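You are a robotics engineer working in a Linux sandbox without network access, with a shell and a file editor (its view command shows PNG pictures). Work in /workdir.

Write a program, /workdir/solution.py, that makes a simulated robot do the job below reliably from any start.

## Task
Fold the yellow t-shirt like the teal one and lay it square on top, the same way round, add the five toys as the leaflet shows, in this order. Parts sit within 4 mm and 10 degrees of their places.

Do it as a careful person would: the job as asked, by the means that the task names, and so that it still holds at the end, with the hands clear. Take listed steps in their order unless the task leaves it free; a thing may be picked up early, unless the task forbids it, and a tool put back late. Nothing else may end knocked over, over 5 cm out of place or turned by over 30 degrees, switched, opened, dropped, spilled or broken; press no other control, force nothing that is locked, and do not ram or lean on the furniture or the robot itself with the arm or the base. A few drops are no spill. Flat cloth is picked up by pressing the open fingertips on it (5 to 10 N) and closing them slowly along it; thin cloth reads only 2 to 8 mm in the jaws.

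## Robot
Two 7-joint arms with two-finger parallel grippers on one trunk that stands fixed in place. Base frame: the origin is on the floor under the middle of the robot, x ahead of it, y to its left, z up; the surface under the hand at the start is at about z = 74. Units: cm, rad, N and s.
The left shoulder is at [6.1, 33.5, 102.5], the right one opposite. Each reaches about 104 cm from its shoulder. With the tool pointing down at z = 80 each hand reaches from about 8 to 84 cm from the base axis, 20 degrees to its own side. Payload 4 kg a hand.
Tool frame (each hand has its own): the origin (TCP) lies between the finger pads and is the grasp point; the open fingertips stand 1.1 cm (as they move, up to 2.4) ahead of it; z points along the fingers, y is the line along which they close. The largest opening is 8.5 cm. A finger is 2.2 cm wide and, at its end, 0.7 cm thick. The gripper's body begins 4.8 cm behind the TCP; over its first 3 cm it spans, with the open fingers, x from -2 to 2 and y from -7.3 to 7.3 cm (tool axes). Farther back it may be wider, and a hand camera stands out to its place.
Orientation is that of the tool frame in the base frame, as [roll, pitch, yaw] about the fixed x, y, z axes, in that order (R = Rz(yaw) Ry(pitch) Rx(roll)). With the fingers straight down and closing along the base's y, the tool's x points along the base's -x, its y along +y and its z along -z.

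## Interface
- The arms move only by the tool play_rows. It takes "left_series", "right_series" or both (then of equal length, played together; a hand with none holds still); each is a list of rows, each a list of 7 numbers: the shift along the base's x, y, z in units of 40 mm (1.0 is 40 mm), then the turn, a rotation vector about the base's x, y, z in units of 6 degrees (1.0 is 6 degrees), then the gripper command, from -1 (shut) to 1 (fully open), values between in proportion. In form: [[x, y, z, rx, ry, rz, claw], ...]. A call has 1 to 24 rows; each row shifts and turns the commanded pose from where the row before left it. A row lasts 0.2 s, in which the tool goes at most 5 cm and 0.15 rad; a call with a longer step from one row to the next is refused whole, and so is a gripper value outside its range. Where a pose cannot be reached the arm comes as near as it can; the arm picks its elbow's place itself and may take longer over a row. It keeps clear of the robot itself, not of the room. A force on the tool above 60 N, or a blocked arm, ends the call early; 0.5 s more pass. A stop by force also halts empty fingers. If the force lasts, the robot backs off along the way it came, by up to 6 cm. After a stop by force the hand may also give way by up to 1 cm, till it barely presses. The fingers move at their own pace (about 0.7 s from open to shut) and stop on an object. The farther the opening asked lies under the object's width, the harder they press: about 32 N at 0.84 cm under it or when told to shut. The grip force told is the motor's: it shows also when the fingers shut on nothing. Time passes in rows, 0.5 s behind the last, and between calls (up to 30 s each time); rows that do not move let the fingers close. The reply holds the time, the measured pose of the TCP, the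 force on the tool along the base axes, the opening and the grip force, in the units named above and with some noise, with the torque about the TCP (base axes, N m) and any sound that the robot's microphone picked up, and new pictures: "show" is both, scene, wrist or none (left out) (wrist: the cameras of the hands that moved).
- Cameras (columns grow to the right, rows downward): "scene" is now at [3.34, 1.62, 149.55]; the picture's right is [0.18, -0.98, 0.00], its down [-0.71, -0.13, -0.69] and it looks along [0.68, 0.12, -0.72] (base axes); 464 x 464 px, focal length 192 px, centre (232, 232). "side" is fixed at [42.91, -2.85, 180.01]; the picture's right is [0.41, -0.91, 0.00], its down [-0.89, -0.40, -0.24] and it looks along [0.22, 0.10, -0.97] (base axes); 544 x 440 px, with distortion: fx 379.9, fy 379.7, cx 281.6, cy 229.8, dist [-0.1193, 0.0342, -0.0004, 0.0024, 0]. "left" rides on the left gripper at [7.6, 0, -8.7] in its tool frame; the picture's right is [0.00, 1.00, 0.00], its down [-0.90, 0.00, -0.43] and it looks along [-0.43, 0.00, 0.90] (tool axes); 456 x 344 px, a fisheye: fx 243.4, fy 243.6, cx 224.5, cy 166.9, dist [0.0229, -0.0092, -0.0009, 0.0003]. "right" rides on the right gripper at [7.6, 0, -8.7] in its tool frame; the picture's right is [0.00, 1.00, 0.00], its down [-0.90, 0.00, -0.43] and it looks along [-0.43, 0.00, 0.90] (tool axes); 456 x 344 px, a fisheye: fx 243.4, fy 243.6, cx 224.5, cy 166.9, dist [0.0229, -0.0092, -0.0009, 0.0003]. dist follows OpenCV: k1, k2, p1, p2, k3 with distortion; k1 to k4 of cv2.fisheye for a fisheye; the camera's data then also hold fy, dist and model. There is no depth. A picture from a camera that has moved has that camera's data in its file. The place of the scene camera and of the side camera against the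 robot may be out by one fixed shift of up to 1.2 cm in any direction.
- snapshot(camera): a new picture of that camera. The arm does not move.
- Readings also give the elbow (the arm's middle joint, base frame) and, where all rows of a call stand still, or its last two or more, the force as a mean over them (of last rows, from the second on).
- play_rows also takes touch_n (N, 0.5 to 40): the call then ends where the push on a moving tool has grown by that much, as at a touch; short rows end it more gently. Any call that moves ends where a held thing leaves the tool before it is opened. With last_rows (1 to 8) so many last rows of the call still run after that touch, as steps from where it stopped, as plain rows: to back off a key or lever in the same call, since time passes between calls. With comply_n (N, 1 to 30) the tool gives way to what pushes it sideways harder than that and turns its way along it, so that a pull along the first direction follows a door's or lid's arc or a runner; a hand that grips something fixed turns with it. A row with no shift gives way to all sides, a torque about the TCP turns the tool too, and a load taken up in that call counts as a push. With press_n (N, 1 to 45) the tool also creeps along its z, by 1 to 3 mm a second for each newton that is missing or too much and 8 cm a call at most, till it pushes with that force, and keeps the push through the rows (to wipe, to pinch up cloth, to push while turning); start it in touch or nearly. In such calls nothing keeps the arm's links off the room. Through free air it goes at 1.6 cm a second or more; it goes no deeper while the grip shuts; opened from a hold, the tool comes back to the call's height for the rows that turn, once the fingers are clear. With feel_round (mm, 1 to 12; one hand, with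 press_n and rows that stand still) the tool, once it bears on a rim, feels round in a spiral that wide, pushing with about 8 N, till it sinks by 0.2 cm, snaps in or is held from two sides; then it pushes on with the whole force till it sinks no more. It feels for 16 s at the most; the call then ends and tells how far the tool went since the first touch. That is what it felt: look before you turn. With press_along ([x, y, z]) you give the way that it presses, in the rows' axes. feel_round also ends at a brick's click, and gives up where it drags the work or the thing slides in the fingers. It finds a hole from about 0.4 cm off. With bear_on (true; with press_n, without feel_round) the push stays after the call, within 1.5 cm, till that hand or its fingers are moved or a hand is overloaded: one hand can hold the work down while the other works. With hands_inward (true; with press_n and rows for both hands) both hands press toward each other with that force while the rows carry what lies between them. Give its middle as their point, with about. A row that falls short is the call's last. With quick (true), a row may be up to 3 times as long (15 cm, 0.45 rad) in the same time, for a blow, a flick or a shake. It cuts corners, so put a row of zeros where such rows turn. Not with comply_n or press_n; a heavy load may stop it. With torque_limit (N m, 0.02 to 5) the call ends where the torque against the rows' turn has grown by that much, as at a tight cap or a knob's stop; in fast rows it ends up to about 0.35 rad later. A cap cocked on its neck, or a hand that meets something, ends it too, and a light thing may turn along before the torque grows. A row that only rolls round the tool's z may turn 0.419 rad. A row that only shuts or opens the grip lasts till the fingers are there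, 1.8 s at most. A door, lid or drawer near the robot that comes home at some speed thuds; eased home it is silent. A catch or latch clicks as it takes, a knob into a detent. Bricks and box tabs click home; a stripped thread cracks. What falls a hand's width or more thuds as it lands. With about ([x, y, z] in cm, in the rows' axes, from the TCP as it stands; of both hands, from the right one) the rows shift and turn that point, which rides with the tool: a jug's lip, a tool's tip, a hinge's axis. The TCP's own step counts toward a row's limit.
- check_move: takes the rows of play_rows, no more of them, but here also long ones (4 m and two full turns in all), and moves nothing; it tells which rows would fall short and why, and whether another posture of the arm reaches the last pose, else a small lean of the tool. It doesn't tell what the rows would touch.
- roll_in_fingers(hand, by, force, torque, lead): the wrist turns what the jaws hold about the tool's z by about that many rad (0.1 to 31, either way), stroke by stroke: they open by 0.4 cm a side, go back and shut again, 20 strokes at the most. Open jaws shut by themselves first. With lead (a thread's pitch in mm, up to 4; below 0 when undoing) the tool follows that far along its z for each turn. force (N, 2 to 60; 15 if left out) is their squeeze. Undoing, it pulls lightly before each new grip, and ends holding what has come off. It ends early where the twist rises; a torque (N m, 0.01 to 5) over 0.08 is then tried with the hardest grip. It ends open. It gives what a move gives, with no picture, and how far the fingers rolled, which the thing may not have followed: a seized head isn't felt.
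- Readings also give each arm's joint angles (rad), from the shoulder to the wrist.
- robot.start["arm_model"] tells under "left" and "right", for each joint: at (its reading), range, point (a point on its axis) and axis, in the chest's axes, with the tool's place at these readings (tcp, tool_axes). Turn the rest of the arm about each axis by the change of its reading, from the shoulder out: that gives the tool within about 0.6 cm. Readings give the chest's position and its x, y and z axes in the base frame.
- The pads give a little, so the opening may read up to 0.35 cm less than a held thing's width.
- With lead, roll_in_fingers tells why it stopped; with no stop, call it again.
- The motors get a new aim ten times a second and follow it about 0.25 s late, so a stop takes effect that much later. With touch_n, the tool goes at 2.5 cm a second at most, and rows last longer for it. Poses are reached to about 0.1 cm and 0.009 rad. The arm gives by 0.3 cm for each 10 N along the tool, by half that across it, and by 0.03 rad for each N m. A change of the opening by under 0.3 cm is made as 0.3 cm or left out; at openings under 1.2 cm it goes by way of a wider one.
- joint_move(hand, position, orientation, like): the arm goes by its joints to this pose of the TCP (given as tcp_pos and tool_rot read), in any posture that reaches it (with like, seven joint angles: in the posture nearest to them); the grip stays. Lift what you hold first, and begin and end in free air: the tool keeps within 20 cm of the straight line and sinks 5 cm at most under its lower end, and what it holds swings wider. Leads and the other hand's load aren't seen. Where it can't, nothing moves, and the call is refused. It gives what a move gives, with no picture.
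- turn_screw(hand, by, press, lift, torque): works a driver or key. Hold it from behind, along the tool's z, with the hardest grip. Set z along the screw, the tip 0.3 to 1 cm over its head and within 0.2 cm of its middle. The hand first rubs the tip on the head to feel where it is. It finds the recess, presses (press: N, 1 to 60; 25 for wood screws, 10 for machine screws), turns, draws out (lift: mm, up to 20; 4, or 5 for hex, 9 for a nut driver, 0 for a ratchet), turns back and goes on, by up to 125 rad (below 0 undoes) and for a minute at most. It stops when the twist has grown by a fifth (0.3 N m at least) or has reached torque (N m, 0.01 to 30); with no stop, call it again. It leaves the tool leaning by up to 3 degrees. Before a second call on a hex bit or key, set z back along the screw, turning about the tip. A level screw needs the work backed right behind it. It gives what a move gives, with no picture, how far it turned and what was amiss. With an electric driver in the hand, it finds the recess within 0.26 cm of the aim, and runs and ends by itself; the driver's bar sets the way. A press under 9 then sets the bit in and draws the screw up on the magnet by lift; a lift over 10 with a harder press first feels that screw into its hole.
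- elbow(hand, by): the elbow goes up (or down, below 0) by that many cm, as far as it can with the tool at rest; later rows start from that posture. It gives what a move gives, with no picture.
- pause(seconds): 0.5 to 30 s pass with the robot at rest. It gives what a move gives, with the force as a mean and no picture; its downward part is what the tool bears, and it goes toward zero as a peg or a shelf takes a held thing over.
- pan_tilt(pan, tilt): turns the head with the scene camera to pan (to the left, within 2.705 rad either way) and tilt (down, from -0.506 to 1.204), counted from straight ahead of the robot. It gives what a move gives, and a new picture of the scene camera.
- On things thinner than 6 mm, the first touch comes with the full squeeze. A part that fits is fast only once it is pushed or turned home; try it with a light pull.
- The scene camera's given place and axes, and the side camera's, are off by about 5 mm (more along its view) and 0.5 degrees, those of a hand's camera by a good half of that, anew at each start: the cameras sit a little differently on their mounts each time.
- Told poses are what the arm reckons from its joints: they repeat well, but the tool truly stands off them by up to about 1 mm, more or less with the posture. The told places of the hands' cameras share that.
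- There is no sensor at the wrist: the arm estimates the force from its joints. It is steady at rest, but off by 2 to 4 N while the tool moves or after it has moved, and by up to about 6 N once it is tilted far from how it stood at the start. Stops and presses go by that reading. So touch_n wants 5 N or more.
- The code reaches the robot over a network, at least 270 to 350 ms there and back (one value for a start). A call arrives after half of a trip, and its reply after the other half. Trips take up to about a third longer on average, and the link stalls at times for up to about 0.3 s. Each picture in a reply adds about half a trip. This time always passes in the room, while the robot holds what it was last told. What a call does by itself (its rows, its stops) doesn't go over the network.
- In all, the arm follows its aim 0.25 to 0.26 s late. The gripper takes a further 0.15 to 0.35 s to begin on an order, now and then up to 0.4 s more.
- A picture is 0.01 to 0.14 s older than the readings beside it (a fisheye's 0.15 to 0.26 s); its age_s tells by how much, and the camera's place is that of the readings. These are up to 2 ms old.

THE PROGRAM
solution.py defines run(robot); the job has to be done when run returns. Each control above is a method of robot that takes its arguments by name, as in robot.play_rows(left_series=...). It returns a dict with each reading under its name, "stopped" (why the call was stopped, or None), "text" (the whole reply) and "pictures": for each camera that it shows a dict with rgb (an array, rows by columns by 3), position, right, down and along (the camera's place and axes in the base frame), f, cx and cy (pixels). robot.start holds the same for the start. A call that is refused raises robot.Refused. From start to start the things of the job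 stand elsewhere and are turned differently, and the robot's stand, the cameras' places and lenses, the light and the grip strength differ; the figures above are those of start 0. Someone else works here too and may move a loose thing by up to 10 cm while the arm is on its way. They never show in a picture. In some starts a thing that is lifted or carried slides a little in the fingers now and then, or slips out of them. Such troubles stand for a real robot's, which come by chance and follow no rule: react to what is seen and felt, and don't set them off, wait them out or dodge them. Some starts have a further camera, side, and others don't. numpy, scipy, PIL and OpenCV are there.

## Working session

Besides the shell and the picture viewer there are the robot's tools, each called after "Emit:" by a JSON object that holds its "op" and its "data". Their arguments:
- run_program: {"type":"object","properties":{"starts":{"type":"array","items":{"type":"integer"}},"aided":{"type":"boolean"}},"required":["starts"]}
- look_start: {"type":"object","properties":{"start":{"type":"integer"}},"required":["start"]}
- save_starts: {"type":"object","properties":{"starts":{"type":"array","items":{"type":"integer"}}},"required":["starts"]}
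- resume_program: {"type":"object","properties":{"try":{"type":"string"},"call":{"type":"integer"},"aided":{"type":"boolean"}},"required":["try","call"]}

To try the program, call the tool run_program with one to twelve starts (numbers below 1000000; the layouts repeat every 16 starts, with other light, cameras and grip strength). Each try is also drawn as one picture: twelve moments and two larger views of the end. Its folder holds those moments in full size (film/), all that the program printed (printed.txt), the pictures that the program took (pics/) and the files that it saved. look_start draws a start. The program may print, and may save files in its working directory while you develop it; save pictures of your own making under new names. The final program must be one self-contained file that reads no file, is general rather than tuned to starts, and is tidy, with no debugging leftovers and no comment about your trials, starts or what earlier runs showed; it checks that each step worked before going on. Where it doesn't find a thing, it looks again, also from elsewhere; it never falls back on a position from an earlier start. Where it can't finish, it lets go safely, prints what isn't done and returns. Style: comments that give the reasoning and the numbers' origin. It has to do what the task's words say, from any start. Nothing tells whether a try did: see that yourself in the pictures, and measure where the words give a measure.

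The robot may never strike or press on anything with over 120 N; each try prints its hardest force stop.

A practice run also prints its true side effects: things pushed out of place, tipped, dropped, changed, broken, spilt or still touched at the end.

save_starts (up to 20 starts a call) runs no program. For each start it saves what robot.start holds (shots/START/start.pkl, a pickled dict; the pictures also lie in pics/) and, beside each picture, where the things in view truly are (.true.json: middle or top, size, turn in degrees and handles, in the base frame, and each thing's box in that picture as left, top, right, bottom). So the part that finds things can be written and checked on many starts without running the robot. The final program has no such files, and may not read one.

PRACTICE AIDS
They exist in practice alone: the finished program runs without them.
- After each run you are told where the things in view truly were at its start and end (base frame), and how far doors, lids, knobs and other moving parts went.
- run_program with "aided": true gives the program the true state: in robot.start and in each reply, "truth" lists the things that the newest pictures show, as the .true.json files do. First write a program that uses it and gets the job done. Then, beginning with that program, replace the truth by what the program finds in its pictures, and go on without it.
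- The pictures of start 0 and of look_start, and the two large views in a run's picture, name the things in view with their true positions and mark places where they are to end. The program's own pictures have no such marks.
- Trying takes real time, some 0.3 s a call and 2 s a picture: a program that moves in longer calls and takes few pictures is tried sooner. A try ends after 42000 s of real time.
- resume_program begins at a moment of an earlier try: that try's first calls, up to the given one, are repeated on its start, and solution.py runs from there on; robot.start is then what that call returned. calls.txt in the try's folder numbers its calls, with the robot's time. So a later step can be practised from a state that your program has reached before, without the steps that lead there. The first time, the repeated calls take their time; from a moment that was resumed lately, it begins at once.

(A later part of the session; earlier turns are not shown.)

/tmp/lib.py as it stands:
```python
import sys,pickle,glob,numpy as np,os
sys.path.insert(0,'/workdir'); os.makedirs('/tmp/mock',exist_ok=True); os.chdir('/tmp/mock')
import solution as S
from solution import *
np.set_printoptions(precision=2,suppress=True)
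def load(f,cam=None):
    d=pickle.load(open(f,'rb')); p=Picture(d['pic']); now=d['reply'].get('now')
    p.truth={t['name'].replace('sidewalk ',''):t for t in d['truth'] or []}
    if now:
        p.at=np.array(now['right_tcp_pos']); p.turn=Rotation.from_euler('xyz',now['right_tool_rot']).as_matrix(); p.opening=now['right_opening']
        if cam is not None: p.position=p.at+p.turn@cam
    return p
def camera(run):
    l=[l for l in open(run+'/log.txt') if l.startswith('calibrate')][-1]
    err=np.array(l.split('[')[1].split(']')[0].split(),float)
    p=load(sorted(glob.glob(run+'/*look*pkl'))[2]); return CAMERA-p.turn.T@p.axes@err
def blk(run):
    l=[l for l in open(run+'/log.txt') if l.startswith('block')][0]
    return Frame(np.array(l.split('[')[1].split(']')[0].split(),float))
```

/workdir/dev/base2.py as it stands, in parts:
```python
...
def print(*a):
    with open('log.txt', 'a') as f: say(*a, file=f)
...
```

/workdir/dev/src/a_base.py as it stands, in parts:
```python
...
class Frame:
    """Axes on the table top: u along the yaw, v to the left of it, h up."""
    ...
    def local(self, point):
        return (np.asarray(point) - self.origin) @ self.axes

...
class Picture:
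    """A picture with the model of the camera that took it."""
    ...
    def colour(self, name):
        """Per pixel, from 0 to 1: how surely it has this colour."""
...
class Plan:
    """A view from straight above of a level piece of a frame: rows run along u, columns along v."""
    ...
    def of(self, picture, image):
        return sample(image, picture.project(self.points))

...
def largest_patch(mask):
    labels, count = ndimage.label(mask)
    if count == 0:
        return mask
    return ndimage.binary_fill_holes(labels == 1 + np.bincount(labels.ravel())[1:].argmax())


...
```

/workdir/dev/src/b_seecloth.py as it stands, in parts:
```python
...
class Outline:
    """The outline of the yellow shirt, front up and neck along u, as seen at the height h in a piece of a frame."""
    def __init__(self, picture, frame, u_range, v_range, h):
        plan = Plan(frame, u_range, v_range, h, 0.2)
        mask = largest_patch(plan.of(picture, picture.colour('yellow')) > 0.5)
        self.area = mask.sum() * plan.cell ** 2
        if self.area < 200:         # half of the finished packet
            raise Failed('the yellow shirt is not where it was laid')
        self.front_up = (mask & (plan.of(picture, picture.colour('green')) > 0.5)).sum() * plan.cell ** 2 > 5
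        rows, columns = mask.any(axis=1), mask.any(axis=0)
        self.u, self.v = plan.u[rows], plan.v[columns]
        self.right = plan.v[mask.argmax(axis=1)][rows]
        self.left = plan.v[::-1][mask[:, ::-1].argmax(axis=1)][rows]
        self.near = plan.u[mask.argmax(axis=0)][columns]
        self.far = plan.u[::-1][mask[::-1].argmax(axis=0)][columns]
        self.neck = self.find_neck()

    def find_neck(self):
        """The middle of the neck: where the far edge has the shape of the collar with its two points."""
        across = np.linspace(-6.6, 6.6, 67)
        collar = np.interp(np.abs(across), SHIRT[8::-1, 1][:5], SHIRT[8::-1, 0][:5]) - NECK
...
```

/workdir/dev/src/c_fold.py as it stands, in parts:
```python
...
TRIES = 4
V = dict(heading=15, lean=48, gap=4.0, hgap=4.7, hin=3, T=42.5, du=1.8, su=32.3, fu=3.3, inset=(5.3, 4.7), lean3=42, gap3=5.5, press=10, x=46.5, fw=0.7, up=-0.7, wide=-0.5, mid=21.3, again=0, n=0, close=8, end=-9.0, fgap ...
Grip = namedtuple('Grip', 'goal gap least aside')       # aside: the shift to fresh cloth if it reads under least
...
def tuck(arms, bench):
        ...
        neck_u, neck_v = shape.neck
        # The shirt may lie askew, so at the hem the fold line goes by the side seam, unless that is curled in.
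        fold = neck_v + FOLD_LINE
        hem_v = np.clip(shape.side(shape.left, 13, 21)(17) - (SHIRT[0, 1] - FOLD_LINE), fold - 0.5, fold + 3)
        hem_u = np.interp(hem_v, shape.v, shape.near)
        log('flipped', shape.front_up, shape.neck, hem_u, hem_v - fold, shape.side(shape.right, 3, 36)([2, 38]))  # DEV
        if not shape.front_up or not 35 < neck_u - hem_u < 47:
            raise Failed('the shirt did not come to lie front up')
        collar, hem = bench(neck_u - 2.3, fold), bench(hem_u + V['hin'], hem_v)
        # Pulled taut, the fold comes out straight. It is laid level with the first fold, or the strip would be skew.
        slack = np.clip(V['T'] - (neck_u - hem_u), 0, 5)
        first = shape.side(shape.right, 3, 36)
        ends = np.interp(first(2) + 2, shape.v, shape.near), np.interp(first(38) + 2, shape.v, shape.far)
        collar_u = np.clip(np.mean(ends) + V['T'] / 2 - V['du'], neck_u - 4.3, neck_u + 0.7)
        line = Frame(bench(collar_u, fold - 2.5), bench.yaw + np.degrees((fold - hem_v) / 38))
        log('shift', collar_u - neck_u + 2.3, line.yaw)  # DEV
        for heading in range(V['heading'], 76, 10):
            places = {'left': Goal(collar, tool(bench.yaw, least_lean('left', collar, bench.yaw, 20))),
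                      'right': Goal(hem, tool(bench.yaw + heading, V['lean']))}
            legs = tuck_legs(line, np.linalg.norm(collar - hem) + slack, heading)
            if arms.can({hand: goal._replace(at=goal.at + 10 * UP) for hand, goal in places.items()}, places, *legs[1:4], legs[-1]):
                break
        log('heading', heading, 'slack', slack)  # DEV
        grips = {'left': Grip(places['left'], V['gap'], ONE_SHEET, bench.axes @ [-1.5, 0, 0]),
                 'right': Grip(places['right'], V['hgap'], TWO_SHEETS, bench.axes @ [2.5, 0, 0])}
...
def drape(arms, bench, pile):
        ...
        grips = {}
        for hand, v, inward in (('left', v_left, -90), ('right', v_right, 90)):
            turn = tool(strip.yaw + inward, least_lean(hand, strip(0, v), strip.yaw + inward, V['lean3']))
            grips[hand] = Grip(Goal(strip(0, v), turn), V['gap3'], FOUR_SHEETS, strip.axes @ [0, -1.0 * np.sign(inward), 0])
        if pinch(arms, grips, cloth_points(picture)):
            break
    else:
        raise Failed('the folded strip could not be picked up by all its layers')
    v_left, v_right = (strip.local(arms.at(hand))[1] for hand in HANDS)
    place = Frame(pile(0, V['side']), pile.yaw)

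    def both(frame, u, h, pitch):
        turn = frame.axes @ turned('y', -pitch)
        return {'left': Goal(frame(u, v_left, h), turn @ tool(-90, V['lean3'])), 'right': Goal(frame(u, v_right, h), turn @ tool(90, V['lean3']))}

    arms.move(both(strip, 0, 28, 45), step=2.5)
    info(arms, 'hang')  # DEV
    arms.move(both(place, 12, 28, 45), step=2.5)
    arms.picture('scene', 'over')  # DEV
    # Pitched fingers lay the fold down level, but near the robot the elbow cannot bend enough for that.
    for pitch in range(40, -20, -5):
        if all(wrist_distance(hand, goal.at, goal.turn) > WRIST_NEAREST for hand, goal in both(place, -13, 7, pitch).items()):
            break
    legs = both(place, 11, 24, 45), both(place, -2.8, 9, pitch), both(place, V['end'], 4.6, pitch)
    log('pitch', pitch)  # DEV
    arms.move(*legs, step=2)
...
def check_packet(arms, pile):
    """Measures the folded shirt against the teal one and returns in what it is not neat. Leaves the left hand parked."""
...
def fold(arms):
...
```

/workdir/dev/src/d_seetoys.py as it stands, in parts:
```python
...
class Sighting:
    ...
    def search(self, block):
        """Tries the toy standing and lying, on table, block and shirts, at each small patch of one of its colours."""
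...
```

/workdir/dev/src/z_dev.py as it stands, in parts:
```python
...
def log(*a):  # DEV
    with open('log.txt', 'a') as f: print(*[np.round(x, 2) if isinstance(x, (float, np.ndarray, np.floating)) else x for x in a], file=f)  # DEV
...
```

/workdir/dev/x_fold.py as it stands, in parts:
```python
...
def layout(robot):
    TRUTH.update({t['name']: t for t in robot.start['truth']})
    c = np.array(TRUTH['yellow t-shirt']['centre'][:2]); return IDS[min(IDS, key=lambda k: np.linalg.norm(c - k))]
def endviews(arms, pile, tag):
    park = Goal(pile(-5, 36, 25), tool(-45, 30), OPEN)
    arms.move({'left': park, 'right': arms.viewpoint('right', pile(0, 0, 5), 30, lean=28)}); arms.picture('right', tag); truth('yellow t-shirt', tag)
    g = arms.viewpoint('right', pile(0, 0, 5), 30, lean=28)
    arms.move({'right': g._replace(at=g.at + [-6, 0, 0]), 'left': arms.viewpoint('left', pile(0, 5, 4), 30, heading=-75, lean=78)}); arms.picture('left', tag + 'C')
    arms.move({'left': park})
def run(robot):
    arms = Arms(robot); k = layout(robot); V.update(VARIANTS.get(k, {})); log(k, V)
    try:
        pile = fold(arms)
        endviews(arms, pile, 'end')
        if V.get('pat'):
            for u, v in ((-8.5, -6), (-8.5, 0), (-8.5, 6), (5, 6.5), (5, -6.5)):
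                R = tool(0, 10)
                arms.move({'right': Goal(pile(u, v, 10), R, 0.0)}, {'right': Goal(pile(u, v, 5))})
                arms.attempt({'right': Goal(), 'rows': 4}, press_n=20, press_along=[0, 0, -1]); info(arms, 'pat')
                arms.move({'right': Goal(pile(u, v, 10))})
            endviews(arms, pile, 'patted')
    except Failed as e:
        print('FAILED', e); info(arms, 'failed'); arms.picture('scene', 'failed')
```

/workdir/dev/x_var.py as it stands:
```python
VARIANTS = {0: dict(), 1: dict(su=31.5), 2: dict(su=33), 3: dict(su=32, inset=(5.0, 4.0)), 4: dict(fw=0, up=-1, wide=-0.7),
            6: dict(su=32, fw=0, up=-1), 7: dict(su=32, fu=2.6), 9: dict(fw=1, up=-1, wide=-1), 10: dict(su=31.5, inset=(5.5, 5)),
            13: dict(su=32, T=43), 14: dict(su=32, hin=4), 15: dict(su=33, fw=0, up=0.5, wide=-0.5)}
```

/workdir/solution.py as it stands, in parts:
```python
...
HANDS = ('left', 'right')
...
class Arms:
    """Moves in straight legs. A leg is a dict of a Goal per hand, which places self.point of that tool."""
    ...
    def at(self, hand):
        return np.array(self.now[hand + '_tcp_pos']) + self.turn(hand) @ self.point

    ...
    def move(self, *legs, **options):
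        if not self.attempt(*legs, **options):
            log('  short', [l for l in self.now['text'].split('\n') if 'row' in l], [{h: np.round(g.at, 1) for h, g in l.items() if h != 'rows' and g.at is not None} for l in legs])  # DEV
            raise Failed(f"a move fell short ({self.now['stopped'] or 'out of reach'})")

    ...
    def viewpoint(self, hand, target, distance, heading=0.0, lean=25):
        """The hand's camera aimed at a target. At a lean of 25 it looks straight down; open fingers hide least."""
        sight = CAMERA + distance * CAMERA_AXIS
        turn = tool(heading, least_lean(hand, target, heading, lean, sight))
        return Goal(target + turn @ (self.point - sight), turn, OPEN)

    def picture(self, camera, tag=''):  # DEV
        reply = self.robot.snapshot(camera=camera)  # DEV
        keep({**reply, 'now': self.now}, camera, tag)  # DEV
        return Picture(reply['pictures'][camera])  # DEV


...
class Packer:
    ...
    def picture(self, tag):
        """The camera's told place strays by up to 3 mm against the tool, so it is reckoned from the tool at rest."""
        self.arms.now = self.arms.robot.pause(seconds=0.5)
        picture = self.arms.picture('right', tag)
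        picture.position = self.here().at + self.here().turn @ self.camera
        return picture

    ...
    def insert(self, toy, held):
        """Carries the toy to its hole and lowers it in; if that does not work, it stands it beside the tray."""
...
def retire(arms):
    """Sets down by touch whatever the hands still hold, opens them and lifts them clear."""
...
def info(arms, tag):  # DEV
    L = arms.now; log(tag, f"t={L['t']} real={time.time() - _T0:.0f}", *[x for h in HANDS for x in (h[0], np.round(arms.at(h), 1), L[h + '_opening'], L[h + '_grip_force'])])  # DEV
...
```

View /workdir/view/over_scene.png

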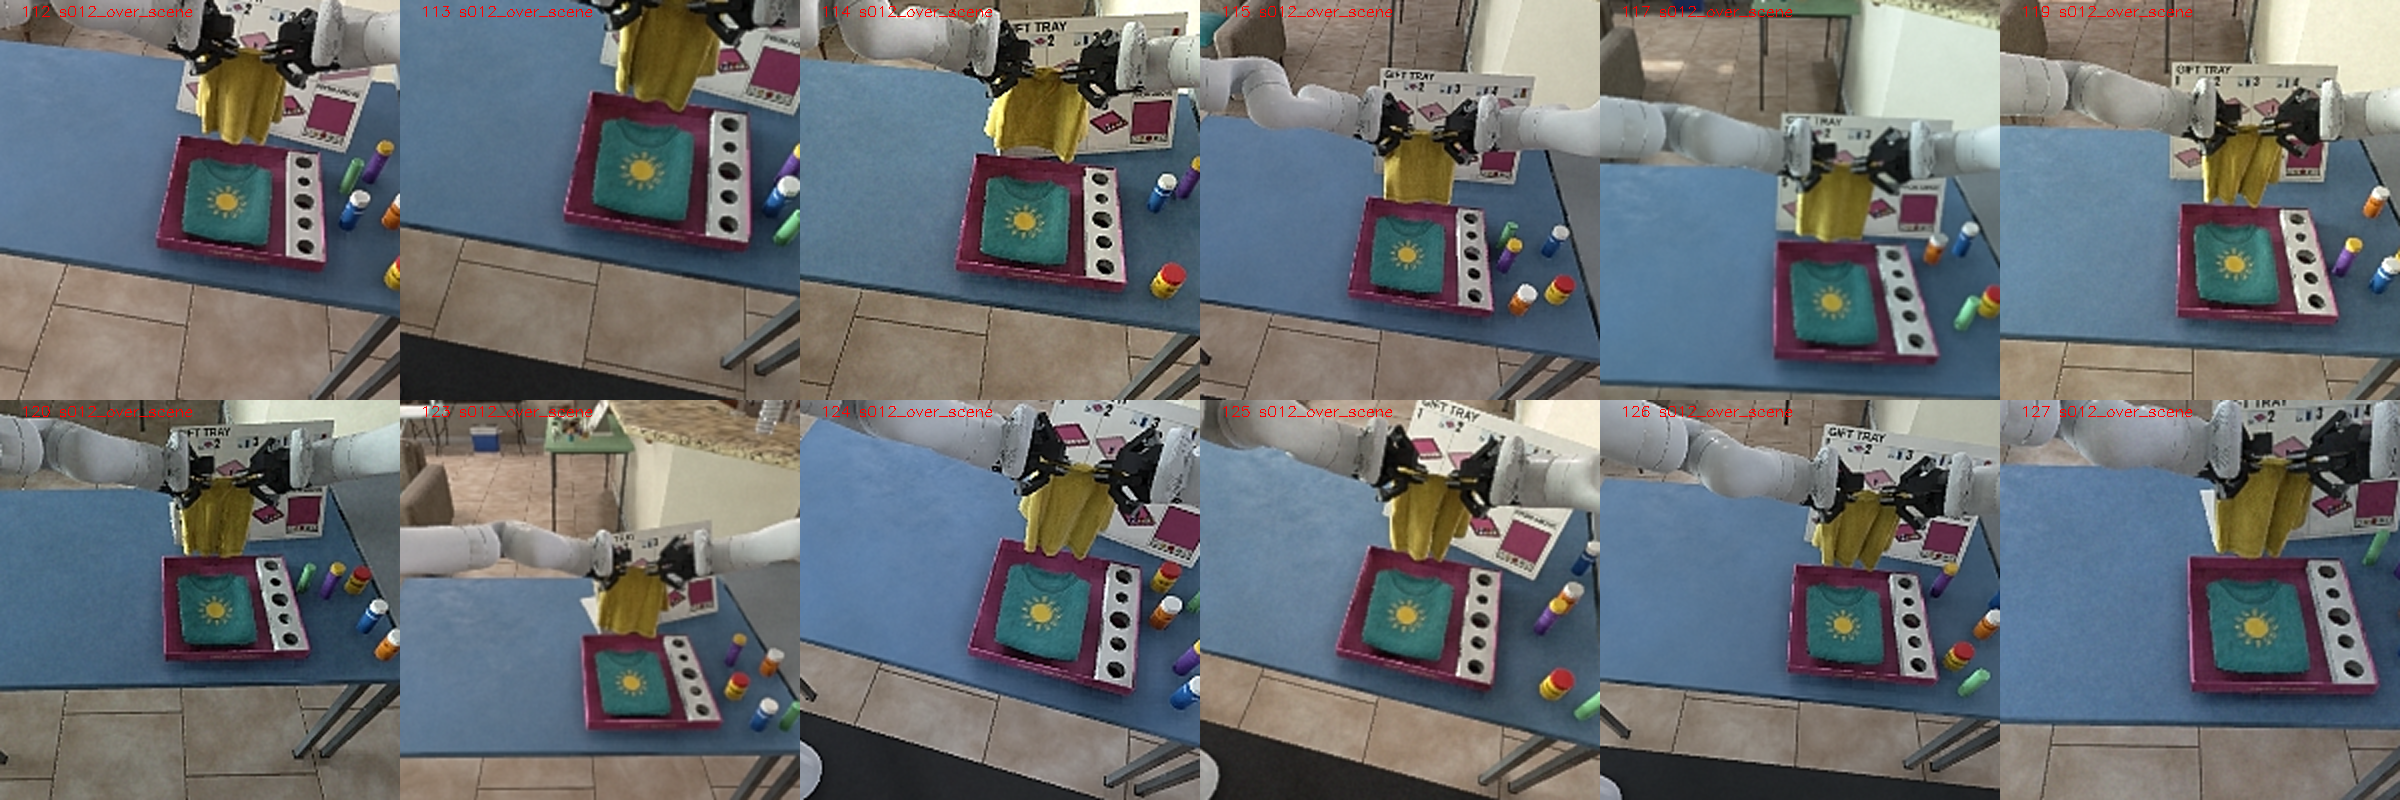

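```bash
cd /workdir; cat > /tmp/t7.py <<'E'
exec(open('/tmp/lib.py').read())
import re
for tag,vr,h in (('flip',(-10,42),0.7),('tuck',(-12,36),0.9)):
  R=[]
  for run in sorted(glob.glob('/workdir/runs/01[01237]_start*')):
    f=sorted(glob.glob(run+f'/s*_{tag}_left.pkl'))
    if not f: continue
    L=open(run+'/log.txt').read(); bench=Frame([float(x) for x in re.search(r'bench \[([^\]]*)\]',L).group(1).split()])
    d=pickle.load(open(f[0],'rb')); p=Picture(d['pic']); sh=Outline(p,bench,(-10,52),vr,h)
    plan=Plan(bench,(-10,52),vr,h,0.2); m=largest_patch(plan.of(p,p.colour('yellow'))>0.5)&(plan.of(p,p.colour('green'))>0.5)
    i,j=np.nonzero(m); c=np.array([plan.u[i].mean(),plan.v[j].mean()])
    t=[t for t in d['truth'] if t['name']=='yellow t-shirt'][0]; n=bench.local(t['neck'])[:2]
    R.append([*(sh.neck-c),*(n-c),m.sum()*0.04,sh.area]); 
    if np.abs(np.array(R[-1][:2])-[11.6,0]).max()>0.9: print(tag,run[-12:],np.array(R[-1]))
  R=np.array(R); print(tag,len(R),np.median(R,0),R.std(0),R.min(0),R.max(0))
E
python3 /tmp/t7.py
```

```text
flip /010_start14 [ 10.63   0.11  11.34  -0.09  18.2  975.88]
flip /011_start11 [  10.21   -0.62   10.79   -0.92   11.52 1028.  ]
flip s/012_start0 [  10.69   -1.71   10.58   -1.51   10.64 1103.64]
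flip s/012_start1 [  10.66   -1.77   11.09   -1.52    9.92 1114.52]
flip /012_start11 [  9.83  -0.03  10.4   -0.33  10.88 979.08]
flip /012_start12 [  10.67   -0.99   10.87   -1.29   16.24 1054.28]
flip /012_start14 [  10.53   -0.37   11.39   -0.57   14.   1017.92]
flip s/012_start2 [ 10.31   1.46  11.27   1.81  10.48 999.88]
flip s/012_start3 [  11.21   -1.05   11.68   -1.     15.72 1151.32]
flip s/012_start4 [  10.1    -0.33   10.42   -0.33   12.36 1050.72]
flip s/012_start9 [  10.82   -1.07   11.71   -1.18   16.84 1098.72]
flip s/013_start4 [  10.27    0.9    10.6     0.8    15.   1024.08]
flip 017_start114 [   8.02    1.85    8.01    0.91   13.04 1026.72]
flip 60 [  11.11   -0.17   11.58   -0.21   15.42 1067.08] [ 0.52  0.57  0.61  0.54  2.19 42.73] [  8.02  -1.77   8.01  -1.52   9.92 975.88] [  11.68    1.85   12.1     1.81   18.56 1151.32]
tuck /010_start11 [ 10.58   0.52  11.28   0.22  15.4  690.28]
tuck /010_start12 [ 10.54   0.72  10.77   0.33  17.64 689.8 ]
tuck /010_start14 [ 10.02   2.34  10.99   2.04  19.36 639.84]
tuck /010_start15 [ 10.48   0.67  11.62   0.42  17.64 703.04]
tuck s/010_start5 [ 10.24   1.31  10.4    1.45  16.64 675.52]
tuck s/010_start9 [ 10.69   0.84  11.63   0.71  16.6  670.56]
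tuck /011_start11 [ 10.57   0.67  11.2    0.37  13.12 710.72]
tuck /011_start14 [ 10.02   1.47  10.99   1.17  18.4  683.28]
tuck s/011_start6 [ 10.43   0.13  11.57   0.23  16.8  725.32]
tuck s/011_start8 [ 10.61   0.75  11.25   0.78  15.4  701.56]
tuck s/012_start0 [ 11.31  -1.28  11.23  -1.18  15.04 784.48]
tuck s/012_start3 [ 11.21  -1.08  11.73  -1.23  17.04 820.56]
tuck s/012_start4 [ 10.55  -0.96  10.96  -0.76  14.72 784.28]
tuck s/012_start9 [ 10.79  -2.01  11.76  -2.12  15.04 794.36]
tuck s/013_start4 [ 10.68  -0.06  10.97  -0.36  14.84 705.2 ]
tuck 017_start114 [ 10.08   1.09  11.43  -1.25  12.56 727.28]
tuck 017_start123 [ 11.27  -1.63  11.98  -1.13  13.16 713.8 ]
tuck 017_start125 [ 10.62  -0.13  10.88   0.17  10.   695.84]
tuck 017_start127 [ 11.08  -1.02  12.16  -0.82  15.96 719.12]
tuck 58 [ 10.89  -0.09  11.57  -0.18  15.4  725.7 ] [ 0.32  0.76  0.36  0.69  1.73 35.65] [ 10.02  -2.01  10.4   -2.12  10.   639.84] [ 11.44   2.34  12.16   2.04  19.36 820.56]
```

```bash
cd /workdir; python3 - <<'E'
s=open('dev/src/b_seecloth.py').read()
s=s.replace("""        self.front_up = (mask & (plan.of(picture, picture.colour('green')) > 0.5)).sum() * plan.cell ** 2 > 5
""","""        cactus = frame.local(plan.points[mask & (plan.of(picture, picture.colour('green')) > 0.5)])
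        self.front_up = len(cactus) * plan.cell ** 2 > 5         # the print covers 10 to 19 square cm
""")
s=s.replace("""        self.neck = self.find_neck()
""","""        self.neck = self.find_neck()
        # The neck lies 11 beyond the middle of the print. If it seems much nearer, a shoulder has flopped under.
        if self.front_up and self.neck[0] - cactus[:, 0].mean() < 9.3:
            self.neck = cactus.mean(axis=0)[:2] + [11.1, 0]
""")
open('dev/src/b_seecloth.py','w').write(s)
s=open('dev/src/c_fold.py').read()
s=s.replace("""        collar, hem = bench(neck_u - 2.3, fold), bench(hem_u + V['hin'], hem_v)
""","""        pinch_u = min(neck_u - 2.3, np.interp(fold, shape.v, shape.far) - 1.2)
        collar, hem = bench(pinch_u, fold), bench(hem_u + V['hin'], hem_v)
""")
s=s.replace("""        collar_u = np.clip(np.mean(ends) + V['T'] / 2 - V['du'], neck_u - 4.3, neck_u + 0.7)
        line = Frame(bench(collar_u, fold - 2.5), bench.yaw + np.degrees((fold - hem_v) / 38))
        log('shift', collar_u - neck_u + 2.3, line.yaw)  # DEV
""","""        shift = np.clip(np.mean(ends) + V['T'] / 2 - V['du'] - (neck_u - 2.3), -2, 3)
        line = Frame(bench(pinch_u + shift, fold - 2.5), bench.yaw + np.degrees((fold - hem_v) / 38))
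        log('shift', shift, line.yaw, neck_u - pinch_u)  # DEV
""")
s=s.replace("""    v_left, v_right = (strip.local(arms.at(hand))[1] for hand in HANDS)
""","""    v_left, v_right = (strip.local(arms.at(hand))[1] + sign * V['spread'] / 2 for hand, sign in zip(HANDS, (1, -1)))
""")
s=s.replace("    info(arms, 'hang')  # DEV\n","    info(arms, 'hang'); log('force', arms.now['left_ft_force'], arms.now['right_ft_force'])  # DEV\n")
s=s.replace("side=0.2)","side=0.2, spread=0)")
open('dev/src/c_fold.py','w').write(s)
open('dev/x_var.py','w').write('''VARIANTS = {0: dict(spread=0.6), 1: dict(spread=0.6), 2: dict(spread=0.6), 3: dict(spread=1.2), 5: dict(spread=1.8), 7: dict(spread=1.2),
            8: dict(spread=0.8, inset=(4.6, 4.2)), 11: dict(spread=1.2), 12: dict(spread=1.8), 13: dict(spread=1.2), 14: dict(spread=1.2, inset=(4.6, 4.2)), 15: dict(spread=1.2)}
''')
s=open('dev/x_fold.py').read()
s=s[:s.index('def endviews')]+'''def run(robot):
    arms = Arms(robot); k = layout(robot); V.update(VARIANTS.get(k, {})); log(k, V)
    try:
        pile = fold(arms)
        print(check_packet(arms, pile))
        g = arms.viewpoint('right', pile(0, 0, 5), 30, lean=28)
        arms.move({'right': g._replace(at=g.at + [-6, 0, 0]), 'left': arms.viewpoint('left', pile(0, 5, 4), 30, heading=-75, lean=78)}); arms.picture('left', 'endC')
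    except Failed as e:
        print('FAILED', e); info(arms, 'failed'); arms.picture('scene', 'failed'); retire(arms)
'''
open('dev/x_fold.py','w').write(s)
E
cat > dev/frep.sh <<'E'
#!/bin/bash
# frep.sh RUN : compact fold log
for d in runs/$1_start*; do echo -n "${d#*start}: "; grep "^flipped\|^strip\|^shut\|^packet\|^shift\|^hang\|stopped" $d/log.txt | sed -E 's/t=[0-9.]+ real=[0-9]+ //; s/\[[0-9. -]+\] ([0-9.]+) [0-9.]+ r \[[0-9. -]+\] ([0-9.]+) [0-9.]+/\1 \2/; s/\{.*//; s/True //; s/stopped stopped.*asked.*//' | cut -c1-110 | tr '\n' '|' | tr -s ' |'; echo; done
E
chmod +x dev/frep.sh; cp view/end_right.png view/end_017.png; python3 dev/build.py dev solution.py dev/x_var.py dev/x_fold.py; python3 dev/mock.py 2>&1 | tail -12 | cut -c1-160; python3 - <<'E'
import sys; sys.path.insert(0,'/workdir')
exec(open('/tmp/lib.py').read())
import re
for run in sorted(glob.glob('/workdir/runs/01[37]_start*')):
    f=sorted(glob.glob(run+f'/s*_flip_left.pkl'))
    L=open(run+'/log.txt').read(); bench=Frame([float(x) for x in re.search(r'bench \[([^\]]*)\]',L).group(1).split()])
    sh=Outline(Picture(pickle.load(open(f[0],'rb'))['pic']),bench,(-10,52),(-10,42),0.7); print(run[-3:],sh.neck,round(sh.neck[0]-np.interp(sh.neck[1]+8.9,sh.v,sh.far),1),end='; ')
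E
```

```text
strip True [37.49  4.8 ] off 0.15 yaw 2.77 width [23.89 21.71 19.11 18.8  18.6  18.2  18.09]
pile [60.4 -7.  74. ] 0.26 0.7
   TRUTH  folded teal t-shirt {'centre': [59.9, -7.3, 75.4], 'yaw': -90.0, 'tilt': 0, 'foot_top_z': [74.4, 76.5]}
  bare 0 of 560
shut t=77.40000000000002 real=0 l [62.5 22.3 74.4] 0.6 0.1 r [62.9 13.3 74.4] 0.6 0.1
hang t=82.00000000000001 real=0 l [ 62.5  22.3 102. ] 0.6 0.1 r [ 62.9  13.3 102. ] 0.6 0.1
force [0.0, 0.0, 0.0] [0.0, 0.0, 0.0]
pitch 35
laid t=89.40000000000002 real=0 l [51.4 -2.6 78.6] 0.6 0.1 r [ 51.4 -11.7  78.6] 0.6 0.1
   TRUTH end yellow t-shirt {'centre': [73.8, 36.0, 74.2], 'top_z': 74.8, 'own_corners': [[50.2, 20.0, 74.2], [51.1, 53.3, 74.2], [86.0, 60.9, 74.3], [84.5, 10.
packet True [-1.45  1.15  0.55  2.15] {'an edge is off by': 2.15, 'its size is off by': 3.3, 'its collar is off the middle by': 0.8, 'a part sticks out by': 1.2

rt0 [40.59  7.2 ] -0.0; rt1 [40.27  6.8 ] 0.1; t10 [40.15  7.4 ] 0.1; t13 [39.31  7.  ] -0.1; t14 [40.34  7.2 ] 0.3; t15 [40.29  7.6 ] 0.3; rt2 [39.81  5.6 ] 0.0; rt3 [40.15  7.  ] -0.1; rt4 [41.07  7.4 ] 1.0; rt6 [39.56  5.4 ] -0.1; rt7 [39.67  7.2 ] -0.0; rt9 [39.67  8.2 ] -0.1; 112 [40.16  6.  ] 0.2; 113 [39.9  7. ] -0.1; 114 [40.59  7.35] 3.4; 115 [40.   7.8] 0.0; 117 [40.27  7.2 ] 0.3; 119 [40.28  8.2 ] 0.5; 120 [40.94  7.8 ] 0.3; 123 [38.93  6.4 ] -0.3; 124 [40.79  7.4 ] -0.0; 125 [39.2  7.8] 0.4; 126 [40.35  7.8 ] -0.0; 127 [39.59  6.4 ] -0.2; 
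```

Emit:
{"op": "run_program", "data": {"starts": [112,113,114,115,117,119,120,123,124,125,126,127], "aided": true}}

```text
start 112: the program ran to its end; ended at 153 s after 61 calls; force stops 0; side effects: none; picture: runs/018_start112/film.png
truly, at the start (base frame, cm): yellow t-shirt middle [77.9, 41.2, 74.2], its own corners (two of the hem, then the upper outer ends) [[54.2, 25.4, 74.2], [55.4, 58.7, 74.2], [90.2, 66.0, 74.3], [88.5, 15.6, 74.3]], the middle of its top edge [98.1, 40.5, 74.2], 100% lying open; bubble bottle middle [62.8, -26.8, 78.6], turned 46.0 degrees; kaleidoscope middle [76.6, -32.7, 79.2], turned 96.0 degrees; dough tub middle [51.0, -34.8, 77.3], turned 103.0 degrees; sidewalk chalk middle [72.3, -27.2, 78.5], turned -17.0 degrees; bead tube middle [64.9, -35.9, 77.9], turned -39.0 degrees; folded teal t-shirt middle [64.9, -2.3, 75.4], turned -90.0 degrees; gift tray middle [65.0, -5.5, 75.8], turned -90.0 degrees
truly, at the end (base frame, cm): yellow t-shirt middle [63.6, -1.5, 77.9], its own corners (two of the hem, then the upper outer ends) [[70.1, -0.1, 77.7], [73.0, -6.0, 77.0], [66.6, 1.6, 79.0], [69.8, -6.2, 78.7]], the middle of its top edge [74.9, -2.1, 76.6], 27% lying open; bubble bottle middle [62.8, -26.8, 78.6], turned 46.0 degrees; kaleidoscope middle [76.6, -32.7, 79.2], turned 96.0 degrees; dough tub middle [51.0, -34.8, 77.3], turned 103.0 degrees; sidewalk chalk middle [72.3, -27.2, 78.5], turned -17.0 degrees; bead tube middle [64.9, -35.9, 77.9], turned -39.0 degrees; folded teal t-shirt middle [64.9, -2.3, 75.4], turned -90.0 degrees; gift tray middle [65.0, -5.5, 75.8], turned -90.0 degrees
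[]

start 113: the program ran to its end; ended at 167 s after 60 calls; force stops 0; side effects: none; picture: runs/018_start113/film.png
truly, at the start (base frame, cm): yellow t-shirt middle [68.3, 42.2, 74.2], its own corners (two of the hem, then the upper outer ends) [[48.4, 21.8, 74.2], [42.6, 54.6, 74.2], [75.2, 69.1, 74.3], [84.0, 19.4, 74.3]], the middle of its top edge [88.3, 45.8, 74.2], 100% lying open; bubble bottle middle [49.7, -26.0, 78.6], turned -110.0 degrees; kaleidoscope middle [56.4, -28.3, 79.2], turned 142.0 degrees; dough tub middle [55.9, -39.9, 77.3], turned -31.0 degrees; sidewalk chalk middle [44.0, -27.5, 78.5], turned -125.0 degrees; bead tube middle [39.0, -38.1, 77.9], turned -78.0 degrees; folded teal t-shirt middle [54.9, -2.3, 75.4], turned -90.0 degrees; gift tray middle [55.0, -5.5, 75.8], turned -90.0 degrees
truly, at the end (base frame, cm): yellow t-shirt middle [53.5, -1.8, 78.0], its own corners (two of the hem, then the upper outer ends) [[60.5, -0.9, 77.4], [62.7, -5.9, 77.4], [57.0, 1.9, 78.6], [60.9, -4.7, 78.4]], the middle of its top edge [64.4, -2.6, 76.6], 27% lying open; bubble bottle middle [49.7, -26.0, 78.6], turned -110.0 degrees; kaleidoscope middle [56.4, -28.3, 79.2], turned 142.0 degrees; dough tub middle [55.9, -39.9, 77.3], turned -31.0 degrees; sidewalk chalk middle [44.0, -27.5, 78.5], turned -125.0 degrees; bead tube middle [39.0, -38.1, 77.9], turned -78.0 degrees; folded teal t-shirt middle [54.9, -2.3, 75.4], turned -90.0 degrees; gift tray middle [55.0, -5.5, 75.8], turned -90.0 degrees
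[]

start 114: the program ran to its end; ended at 154 s after 61 calls; force stops 0; side effects: none; picture: runs/018_start114/film.png
truly, at the start (base frame, cm): yellow t-shirt middle [70.1, 43.5, 74.2], its own corners (two of the hem, then the upper outer ends) [[45.9, 28.3, 74.2], [48.0, 61.5, 74.2], [83.1, 68.0, 74.3], [80.0, 17.6, 74.3]], the middle of its top edge [90.3, 42.2, 74.2], 100% lying open; bubble bottle middle [67.3, -29.6, 78.6], turned 159.0 degrees; kaleidoscope middle [72.1, -36.3, 79.2], turned 60.0 degrees; dough tub middle [47.2, -28.9, 77.3], turned 53.0 degrees; sidewalk chalk middle [64.6, -41.2, 78.5], turned 164.0 degrees; bead tube middle [45.0, -38.3, 77.9], turned -122.0 degrees; folded teal t-shirt middle [59.9, -2.3, 75.4], turned -90.0 degrees; gift tray middle [60.0, -5.5, 75.8], turned -90.0 degrees
truly, at the end (base frame, cm): yellow t-shirt middle [58.9, -2.5, 78.0], its own corners (two of the hem, then the upper outer ends) [[65.8, -0.4, 78.2], [69.0, -5.7, 77.4], [61.1, 1.7, 78.9], [66.1, -6.6, 78.9]], the middle of its top edge [69.9, -3.1, 76.6], 27% lying open; bubble bottle middle [67.3, -29.6, 78.6], turned 159.0 degrees; kaleidoscope middle [72.1, -36.3, 79.2], turned 60.0 degrees; dough tub middle [47.2, -28.9, 77.3], turned 53.0 degrees; sidewalk chalk middle [64.6, -41.2, 78.5], turned 164.0 degrees; bead tube middle [45.0, -38.3, 77.9], turned -122.0 degrees; folded teal t-shirt middle [59.9, -2.3, 75.4], turned -90.0 degrees; gift tray middle [60.0, -5.5, 75.8], turned -90.0 degrees; gift tray leaflet middle [90.9, -13.1, 87.3], turned -76.0 degrees
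[]

start 115: the program ran to its end; ended at 167 s after 60 calls; force stops 0; side effects: none; picture: runs/018_start115/film.png
truly, at the start (base frame, cm): yellow t-shirt middle [67.3, 39.9, 74.2], its own corners (two of the hem, then the upper outer ends) [[45.5, 21.4, 74.2], [42.9, 54.6, 74.2], [76.8, 65.9, 74.3], [80.7, 15.6, 74.3]], the middle of its top edge [87.5, 41.4, 74.2], 100% lying open; bubble bottle middle [60.3, -37.1, 78.6], turned 83.0 degrees; kaleidoscope middle [53.8, -25.4, 79.2], turned -126.0 degrees; dough tub middle [47.9, -36.4, 77.3], turned -126.0 degrees; sidewalk chalk middle [60.3, -25.9, 78.5], turned -13.0 degrees; bead tube middle [43.6, -27.6, 77.9], turned -107.0 degrees; folded teal t-shirt middle [54.9, -2.3, 75.4], turned -90.0 degrees; gift tray middle [55.0, -5.5, 75.8], turned -90.0 degrees; smoke stack middle [74.0, -64.5, 75.5], turned -90.0 degrees; engine boiler middle [67.0, -71.8, 76.7], turned -84.0 degrees
truly, at the end (base frame, cm): yellow t-shirt middle [53.6, -2.1, 78.0], its own corners (two of the hem, then the upper outer ends) [[60.5, 0.3, 77.9], [61.7, -5.6, 76.9], [58.2, -1.7, 78.2], [59.9, -6.5, 79.1]], the middle of its top edge [65.0, -2.3, 76.6], 29% lying open; bubble bottle middle [60.3, -37.1, 78.6], turned 83.0 degrees; kaleidoscope middle [53.8, -25.4, 79.2], turned -126.0 degrees; dough tub middle [47.9, -36.4, 77.3], turned -126.0 degrees; sidewalk chalk middle [60.3, -25.9, 78.5], turned -13.0 degrees; bead tube middle [43.6, -27.6, 77.9], turned -107.0 degrees; folded teal t-shirt middle [54.9, -2.3, 75.4], turned -90.0 degrees; gift tray middle [55.0, -5.5, 75.8], turned -90.0 degrees
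[]

start 117: the program ran to its end; ended at 166 s after 60 calls; force stops 0; side effects: none; picture: runs/018_start117/film.png
truly, at the start (base frame, cm): yellow t-shirt middle [72.8, 36.1, 74.2], its own corners (two of the hem, then the upper outer ends) [[50.2, 18.8, 74.2], [49.1, 52.0, 74.2], [83.5, 61.7, 74.3], [85.1, 11.3, 74.3]], the middle of its top edge [93.1, 36.8, 74.2], 100% lying open; bubble bottle middle [75.5, -45.8, 78.6], turned 70.0 degrees; kaleidoscope middle [46.2, -46.8, 79.2], turned 7.0 degrees; dough tub middle [58.5, -46.2, 77.3], turned 87.0 degrees; sidewalk chalk middle [54.5, -39.2, 78.5], turned -77.0 degrees; bead tube middle [73.0, -38.0, 77.9], turned 54.0 degrees; folded teal t-shirt middle [59.9, -12.3, 75.4], turned -90.0 degrees; gift tray middle [60.0, -15.5, 75.8], turned -90.0 degrees; smoke stack middle [79.0, -74.5, 75.5], turned -90.0 degrees; engine boiler middle [72.0, -81.8, 76.7], turned -84.0 degrees
truly, at the end (base frame, cm): yellow t-shirt middle [59.2, -12.0, 78.1], its own corners (two of the hem, then the upper outer ends) [[65.3, -10.4, 77.8], [69.1, -18.8, 77.2], [63.1, -11.5, 78.7], [66.4, -16.2, 78.9]], the middle of its top edge [69.9, -12.8, 76.6], 28% lying open; bubble bottle middle [75.5, -45.8, 78.6], turned 70.0 degrees; kaleidoscope middle [46.2, -46.8, 79.2], turned 7.0 degrees; dough tub middle [58.5, -46.2, 77.3], turned 87.0 degrees; sidewalk chalk middle [54.5, -39.2, 78.5], turned -77.0 degrees; bead tube middle [73.0, -38.0, 77.9], turned 54.0 degrees; folded teal t-shirt middle [59.9, -12.3, 75.4], turned -90.0 degrees; gift tray middle [60.0, -15.5, 75.8], turned -90.0 degrees; gift tray leaflet middle [90.3, -21.0, 87.3], turned -92.0 degrees
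[]

start 119: the program ran to its end; ended at 167 s after 60 calls; force stops 0; side effects: none; picture: runs/018_start119/film.png
truly, at the start (base frame, cm): yellow t-shirt middle [67.6, 33.2, 74.2], its own corners (two of the hem, then the upper outer ends) [[45.0, 15.9, 74.2], [44.0, 49.2, 74.2], [78.3, 58.8, 74.3], [79.8, 8.3, 74.3]], the middle of its top edge [87.9, 33.8, 74.2], 100% lying open; bubble bottle middle [54.6, -42.5, 78.6], turned 127.0 degrees; kaleidoscope middle [58.3, -35.6, 79.2], turned 28.0 degrees; dough tub middle [60.9, -50.2, 77.3], turned -94.0 degrees; sidewalk chalk middle [44.6, -46.5, 78.5], turned -154.0 degrees; bead tube middle [77.0, -47.9, 77.9], turned -77.0 degrees; folded teal t-shirt middle [59.9, -12.3, 75.4], turned -90.0 degrees; gift tray middle [60.0, -15.5, 75.8], turned -90.0 degrees
truly, at the end (base frame, cm): yellow t-shirt middle [58.9, -11.7, 78.0], its own corners (two of the hem, then the upper outer ends) [[66.4, -10.7, 77.9], [68.9, -17.0, 77.1], [62.5, -8.1, 78.9], [65.2, -15.9, 79.0]], the middle of its top edge [69.5, -11.8, 76.6], 27% lying open; bubble bottle middle [54.6, -42.5, 78.6], turned 127.0 degrees; kaleidoscope middle [58.3, -35.6, 79.2], turned 28.0 degrees; dough tub middle [60.9, -50.2, 77.3], turned -94.0 degrees; sidewalk chalk middle [44.6, -46.5, 78.5], turned -154.0 degrees; bead tube middle [77.0, -47.9, 77.9], turned -77.0 degrees; folded teal t-shirt middle [59.9, -12.3, 75.4], turned -90.0 degrees; gift tray middle [60.0, -15.5, 75.8], turned -90.0 degrees
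[]

start 120: the program ran to its end; ended at 162 s after 60 calls; force stops 0; side effects: none; picture: runs/018_start120/film.png
truly, at the start (base frame, cm): yellow t-shirt middle [66.7, 29.1, 74.2], its own corners (two of the hem, then the upper outer ends) [[42.9, 13.4, 74.2], [44.3, 46.7, 74.2], [79.2, 53.8, 74.3], [77.1, 3.4, 74.3]], the middle of its top edge [87.0, 28.3, 74.2], 100% lying open; bubble bottle middle [53.3, -46.8, 78.6], turned 110.0 degrees; kaleidoscope middle [63.5, -40.4, 79.2], turned -35.0 degrees; dough tub middle [65.3, -48.2, 77.3], turned 132.0 degrees; sidewalk chalk middle [65.1, -34.8, 78.5], turned 180.0 degrees; bead tube middle [46.2, -48.8, 77.9], turned 55.0 degrees; folded teal t-shirt middle [59.9, -12.3, 75.4], turned -90.0 degrees; gift tray middle [60.0, -15.5, 75.8], turned -90.0 degrees
truly, at the end (base frame, cm): yellow t-shirt middle [58.5, -12.1, 77.9], its own corners (two of the hem, then the upper outer ends) [[65.3, -8.5, 77.5], [68.4, -17.4, 77.3], [62.4, -8.9, 77.9], [66.0, -15.1, 78.1]], the middle of its top edge [70.0, -13.5, 76.6], 29% lying open; bubble bottle middle [53.3, -46.8, 78.6], turned 110.0 degrees; kaleidoscope middle [63.5, -40.4, 79.2], turned -35.0 degrees; dough tub middle [65.3, -48.2, 77.3], turned 132.0 degrees; sidewalk chalk middle [65.1, -34.8, 78.5], turned 180.0 degrees; bead tube middle [46.2, -48.8, 77.9], turned 55.0 degrees; folded teal t-shirt middle [59.9, -12.3, 75.4], turned -90.0 degrees; gift tray middle [60.0, -15.5, 75.8], turned -90.0 degrees
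['a part sticks out by 1.6 cm']

start 123: the program ran to its end; ended at 160 s after 60 calls; force stops 0; side effects: none; picture: runs/018_start123/film.png
truly, at the start (base frame, cm): yellow t-shirt middle [75.4, 28.4, 74.2], its own corners (two of the hem, then the upper outer ends) [[51.4, 13.0, 74.2], [53.1, 46.2, 74.2], [88.2, 53.0, 74.3], [85.6, 2.6, 74.3]], the middle of its top edge [95.7, 27.3, 74.2], 100% lying open; bubble bottle middle [51.1, -45.7, 78.6], turned -57.0 degrees; kaleidoscope middle [71.0, -46.6, 79.2], turned 56.0 degrees; dough tub middle [60.4, -43.6, 77.3], turned -53.0 degrees; sidewalk chalk middle [50.8, -52.1, 78.5], turned -1.0 degrees; bead tube middle [67.7, -55.6, 77.9], turned 83.0 degrees; gift tray middle [65.0, -20.5, 75.8], turned -90.0 degrees; folded teal t-shirt middle [64.9, -17.3, 75.4], turned -90.0 degrees
truly, at the end (base frame, cm): yellow t-shirt middle [64.3, -16.8, 77.9], its own corners (two of the hem, then the upper outer ends) [[72.4, -14.9, 77.4], [73.6, -18.1, 77.9], [68.5, -12.5, 78.3], [70.0, -22.7, 78.6]], the middle of its top edge [75.6, -17.5, 76.6], 27% lying open; bubble bottle middle [51.1, -45.7, 78.6], turned -57.0 degrees; kaleidoscope middle [71.0, -46.6, 79.2], turned 56.0 degrees; dough tub middle [60.4, -43.6, 77.3], turned -53.0 degrees; sidewalk chalk middle [50.8, -52.1, 78.5], turned -1.0 degrees; bead tube middle [67.7, -55.6, 77.9], turned 83.0 degrees; folded teal t-shirt middle [64.9, -17.3, 75.4], turned -90.0 degrees; gift tray middle [65.0, -20.5, 75.8], turned -90.0 degrees
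[]

start 124: the program ran to its end; ended at 165 s after 61 calls; force stops 0; side effects: none; picture: runs/018_start124/film.png
truly, at the start (base frame, cm): yellow t-shirt middle [56.4, 43.8, 74.2], its own corners (two of the hem, then the upper outer ends) [[32.2, 28.7, 74.2], [34.4, 61.9, 74.2], [69.5, 68.2, 74.3], [66.2, 17.8, 74.3]], the middle of its top edge [76.6, 42.4, 74.2], 100% lying open; bubble bottle middle [36.9, -30.4, 78.6], turned 52.0 degrees; kaleidoscope middle [43.7, -30.7, 79.2], turned -13.0 degrees; dough tub middle [63.3, -26.4, 77.3], turned -156.0 degrees; sidewalk chalk middle [59.1, -33.3, 78.5], turned 97.0 degrees; bead tube middle [53.4, -26.1, 77.9], turned -117.0 degrees; folded teal t-shirt middle [49.9, -2.3, 75.4], turned -90.0 degrees; gift tray middle [50.0, -5.5, 75.8], turned -90.0 degrees; smoke stack middle [69.0, -64.5, 75.5], turned -90.0 degrees
truly, at the end (base frame, cm): yellow t-shirt middle [48.4, -2.3, 77.9], its own corners (two of the hem, then the upper outer ends) [[57.8, 0.9, 77.3], [59.1, -7.1, 77.2], [52.4, 2.4, 78.3], [54.3, -5.6, 78.3]], the middle of its top edge [59.0, -4.0, 77.4], 25% lying open; bubble bottle middle [36.9, -30.4, 78.6], turned 52.0 degrees; kaleidoscope middle [43.7, -30.7, 79.2], turned -13.0 degrees; dough tub middle [63.3, -26.4, 77.3], turned -156.0 degrees; sidewalk chalk middle [59.1, -33.3, 78.5], turned 97.0 degrees; bead tube middle [53.4, -26.1, 77.9], turned -117.0 degrees; folded teal t-shirt middle [49.9, -2.3, 75.4], turned -90.0 degrees; gift tray middle [50.0, -5.5, 75.8], turned -90.0 degrees
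[]

start 125: the program ran to its end; ended at 156 s after 61 calls; force stops 0; side effects: none; picture: runs/018_start125/film.png
truly, at the start (base frame, cm): yellow t-shirt middle [59.9, 46.6, 74.2], its own corners (two of the hem, then the upper outer ends) [[37.0, 29.6, 74.2], [36.5, 62.9, 74.2], [71.0, 72.0, 74.3], [71.7, 21.6, 74.3]], the middle of its top edge [80.2, 46.9, 74.2], 100% lying open; bubble bottle middle [72.1, -35.1, 78.6], turned -16.0 degrees; kaleidoscope middle [52.8, -26.3, 79.2], turned -175.0 degrees; dough tub middle [38.7, -28.2, 77.3], turned -15.0 degrees; sidewalk chalk middle [35.4, -34.0, 78.5], turned 68.0 degrees; bead tube middle [59.8, -30.8, 77.9], turned 9.0 degrees; folded teal t-shirt middle [49.9, 2.7, 75.4], turned -90.0 degrees; gift tray middle [50.0, -0.5, 75.8], turned -90.0 degrees
truly, at the end (base frame, cm): yellow t-shirt middle [48.7, 2.6, 77.9], its own corners (two of the hem, then the upper outer ends) [[56.4, 3.9, 78.4], [57.5, -2.8, 78.9], [52.2, 6.0, 78.4], [54.3, -2.6, 78.8]], the middle of its top edge [59.1, 3.2, 76.6], 27% lying open; bubble bottle middle [72.1, -35.1, 78.6], turned -16.0 degrees; kaleidoscope middle [52.8, -26.3, 79.2], turned -175.0 degrees; dough tub middle [38.7, -28.2, 77.3], turned -15.0 degrees; sidewalk chalk middle [35.4, -34.0, 78.5], turned 68.0 degrees; bead tube middle [59.8, -30.8, 77.9], turned 9.0 degrees; folded teal t-shirt middle [49.9, 2.7, 75.4], turned -90.0 degrees; gift tray middle [50.0, -0.5, 75.8], turned -90.0 degrees
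[]

start 126: the program ran to its end; ended at 158 s after 60 calls; force stops 0; side effects: none; picture: runs/018_start126/film.png
truly, at the start (base frame, cm): yellow t-shirt middle [58.8, 33.3, 74.2], its own corners (two of the hem, then the upper outer ends) [[38.1, 13.7, 74.2], [33.6, 46.6, 74.2], [66.7, 59.9, 74.3], [73.6, 9.9, 74.3]], the middle of its top edge [78.9, 36.1, 74.2], 100% lying open; bubble bottle middle [58.5, -50.2, 78.6], turned -57.0 degrees; kaleidoscope middle [61.1, -36.0, 79.2], turned -2.0 degrees; dough tub middle [41.4, -36.5, 77.3], turned 140.0 degrees; sidewalk chalk middle [34.9, -37.6, 78.5], turned 15.0 degrees; bead tube middle [50.1, -44.8, 77.9], turned 120.0 degrees; folded teal t-shirt middle [49.9, -12.3, 75.4], turned -90.0 degrees; gift tray middle [50.0, -15.5, 75.8], turned -90.0 degrees; gift tray leaflet middle [82.6, -24.2, 87.3], turned -99.0 degrees
truly, at the end (base frame, cm): yellow t-shirt middle [48.6, -12.6, 78.1], its own corners (two of the hem, then the upper outer ends) [[54.9, -7.3, 78.1], [58.4, -16.7, 76.6], [52.8, -8.7, 78.7], [54.4, -16.4, 79.2]], the middle of its top edge [59.7, -14.2, 76.6], 26% lying open; bubble bottle middle [58.5, -50.2, 78.6], turned -57.0 degrees; kaleidoscope middle [61.1, -36.0, 79.2], turned -2.0 degrees; dough tub middle [41.4, -36.5, 77.3], turned 140.0 degrees; sidewalk chalk middle [34.9, -37.6, 78.5], turned 15.0 degrees; bead tube middle [50.1, -44.8, 77.9], turned 120.0 degrees; folded teal t-shirt middle [49.9, -12.3, 75.4], turned -90.0 degrees; gift tray middle [50.0, -15.5, 75.8], turned -90.0 degrees
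[]

start 127: the program ran to its end; ended at 160 s after 60 calls; force stops 0; side effects: none; picture: runs/018_start127/film.png
truly, at the start (base frame, cm): yellow t-shirt middle [64.4, 29.7, 74.2], its own corners (two of the hem, then the upper outer ends) [[43.2, 10.6, 74.2], [39.6, 43.7, 74.2], [73.1, 56.0, 74.3], [78.5, 5.9, 74.3]], the middle of its top edge [84.6, 31.9, 74.2], 100% lying open; bubble bottle middle [48.7, -44.6, 78.6], turned 177.0 degrees; kaleidoscope middle [68.2, -49.3, 79.2], turned 10.0 degrees; dough tub middle [41.5, -48.0, 77.3], turned 76.0 degrees; sidewalk chalk middle [71.7, -43.6, 78.5], turned 67.0 degrees; bead tube middle [57.5, -47.8, 77.9], turned -150.0 degrees; gift tray middle [55.0, -20.5, 75.8], turned -90.0 degrees; folded teal t-shirt middle [54.9, -17.3, 75.4], turned -90.0 degrees
truly, at the end (base frame, cm): yellow t-shirt middle [53.8, -16.5, 77.9], its own corners (two of the hem, then the upper outer ends) [[60.0, -17.3, 77.7], [62.7, -25.5, 76.9], [57.0, -14.3, 77.6], [62.1, -19.8, 77.1]], the middle of its top edge [65.3, -16.7, 76.6], 29% lying open; bubble bottle middle [48.7, -44.6, 78.6], turned 177.0 degrees; kaleidoscope middle [68.2, -49.3, 79.2], turned 10.0 degrees; dough tub middle [41.5, -48.0, 77.3], turned 76.0 degrees; sidewalk chalk middle [71.7, -43.6, 78.5], turned 67.0 degrees; bead tube middle [57.5, -47.8, 77.9], turned -150.0 degrees; folded teal t-shirt middle [54.9, -17.3, 75.4], turned -90.0 degrees; gift tray middle [55.0, -20.5, 75.8], turned -90.0 degrees
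[]
```

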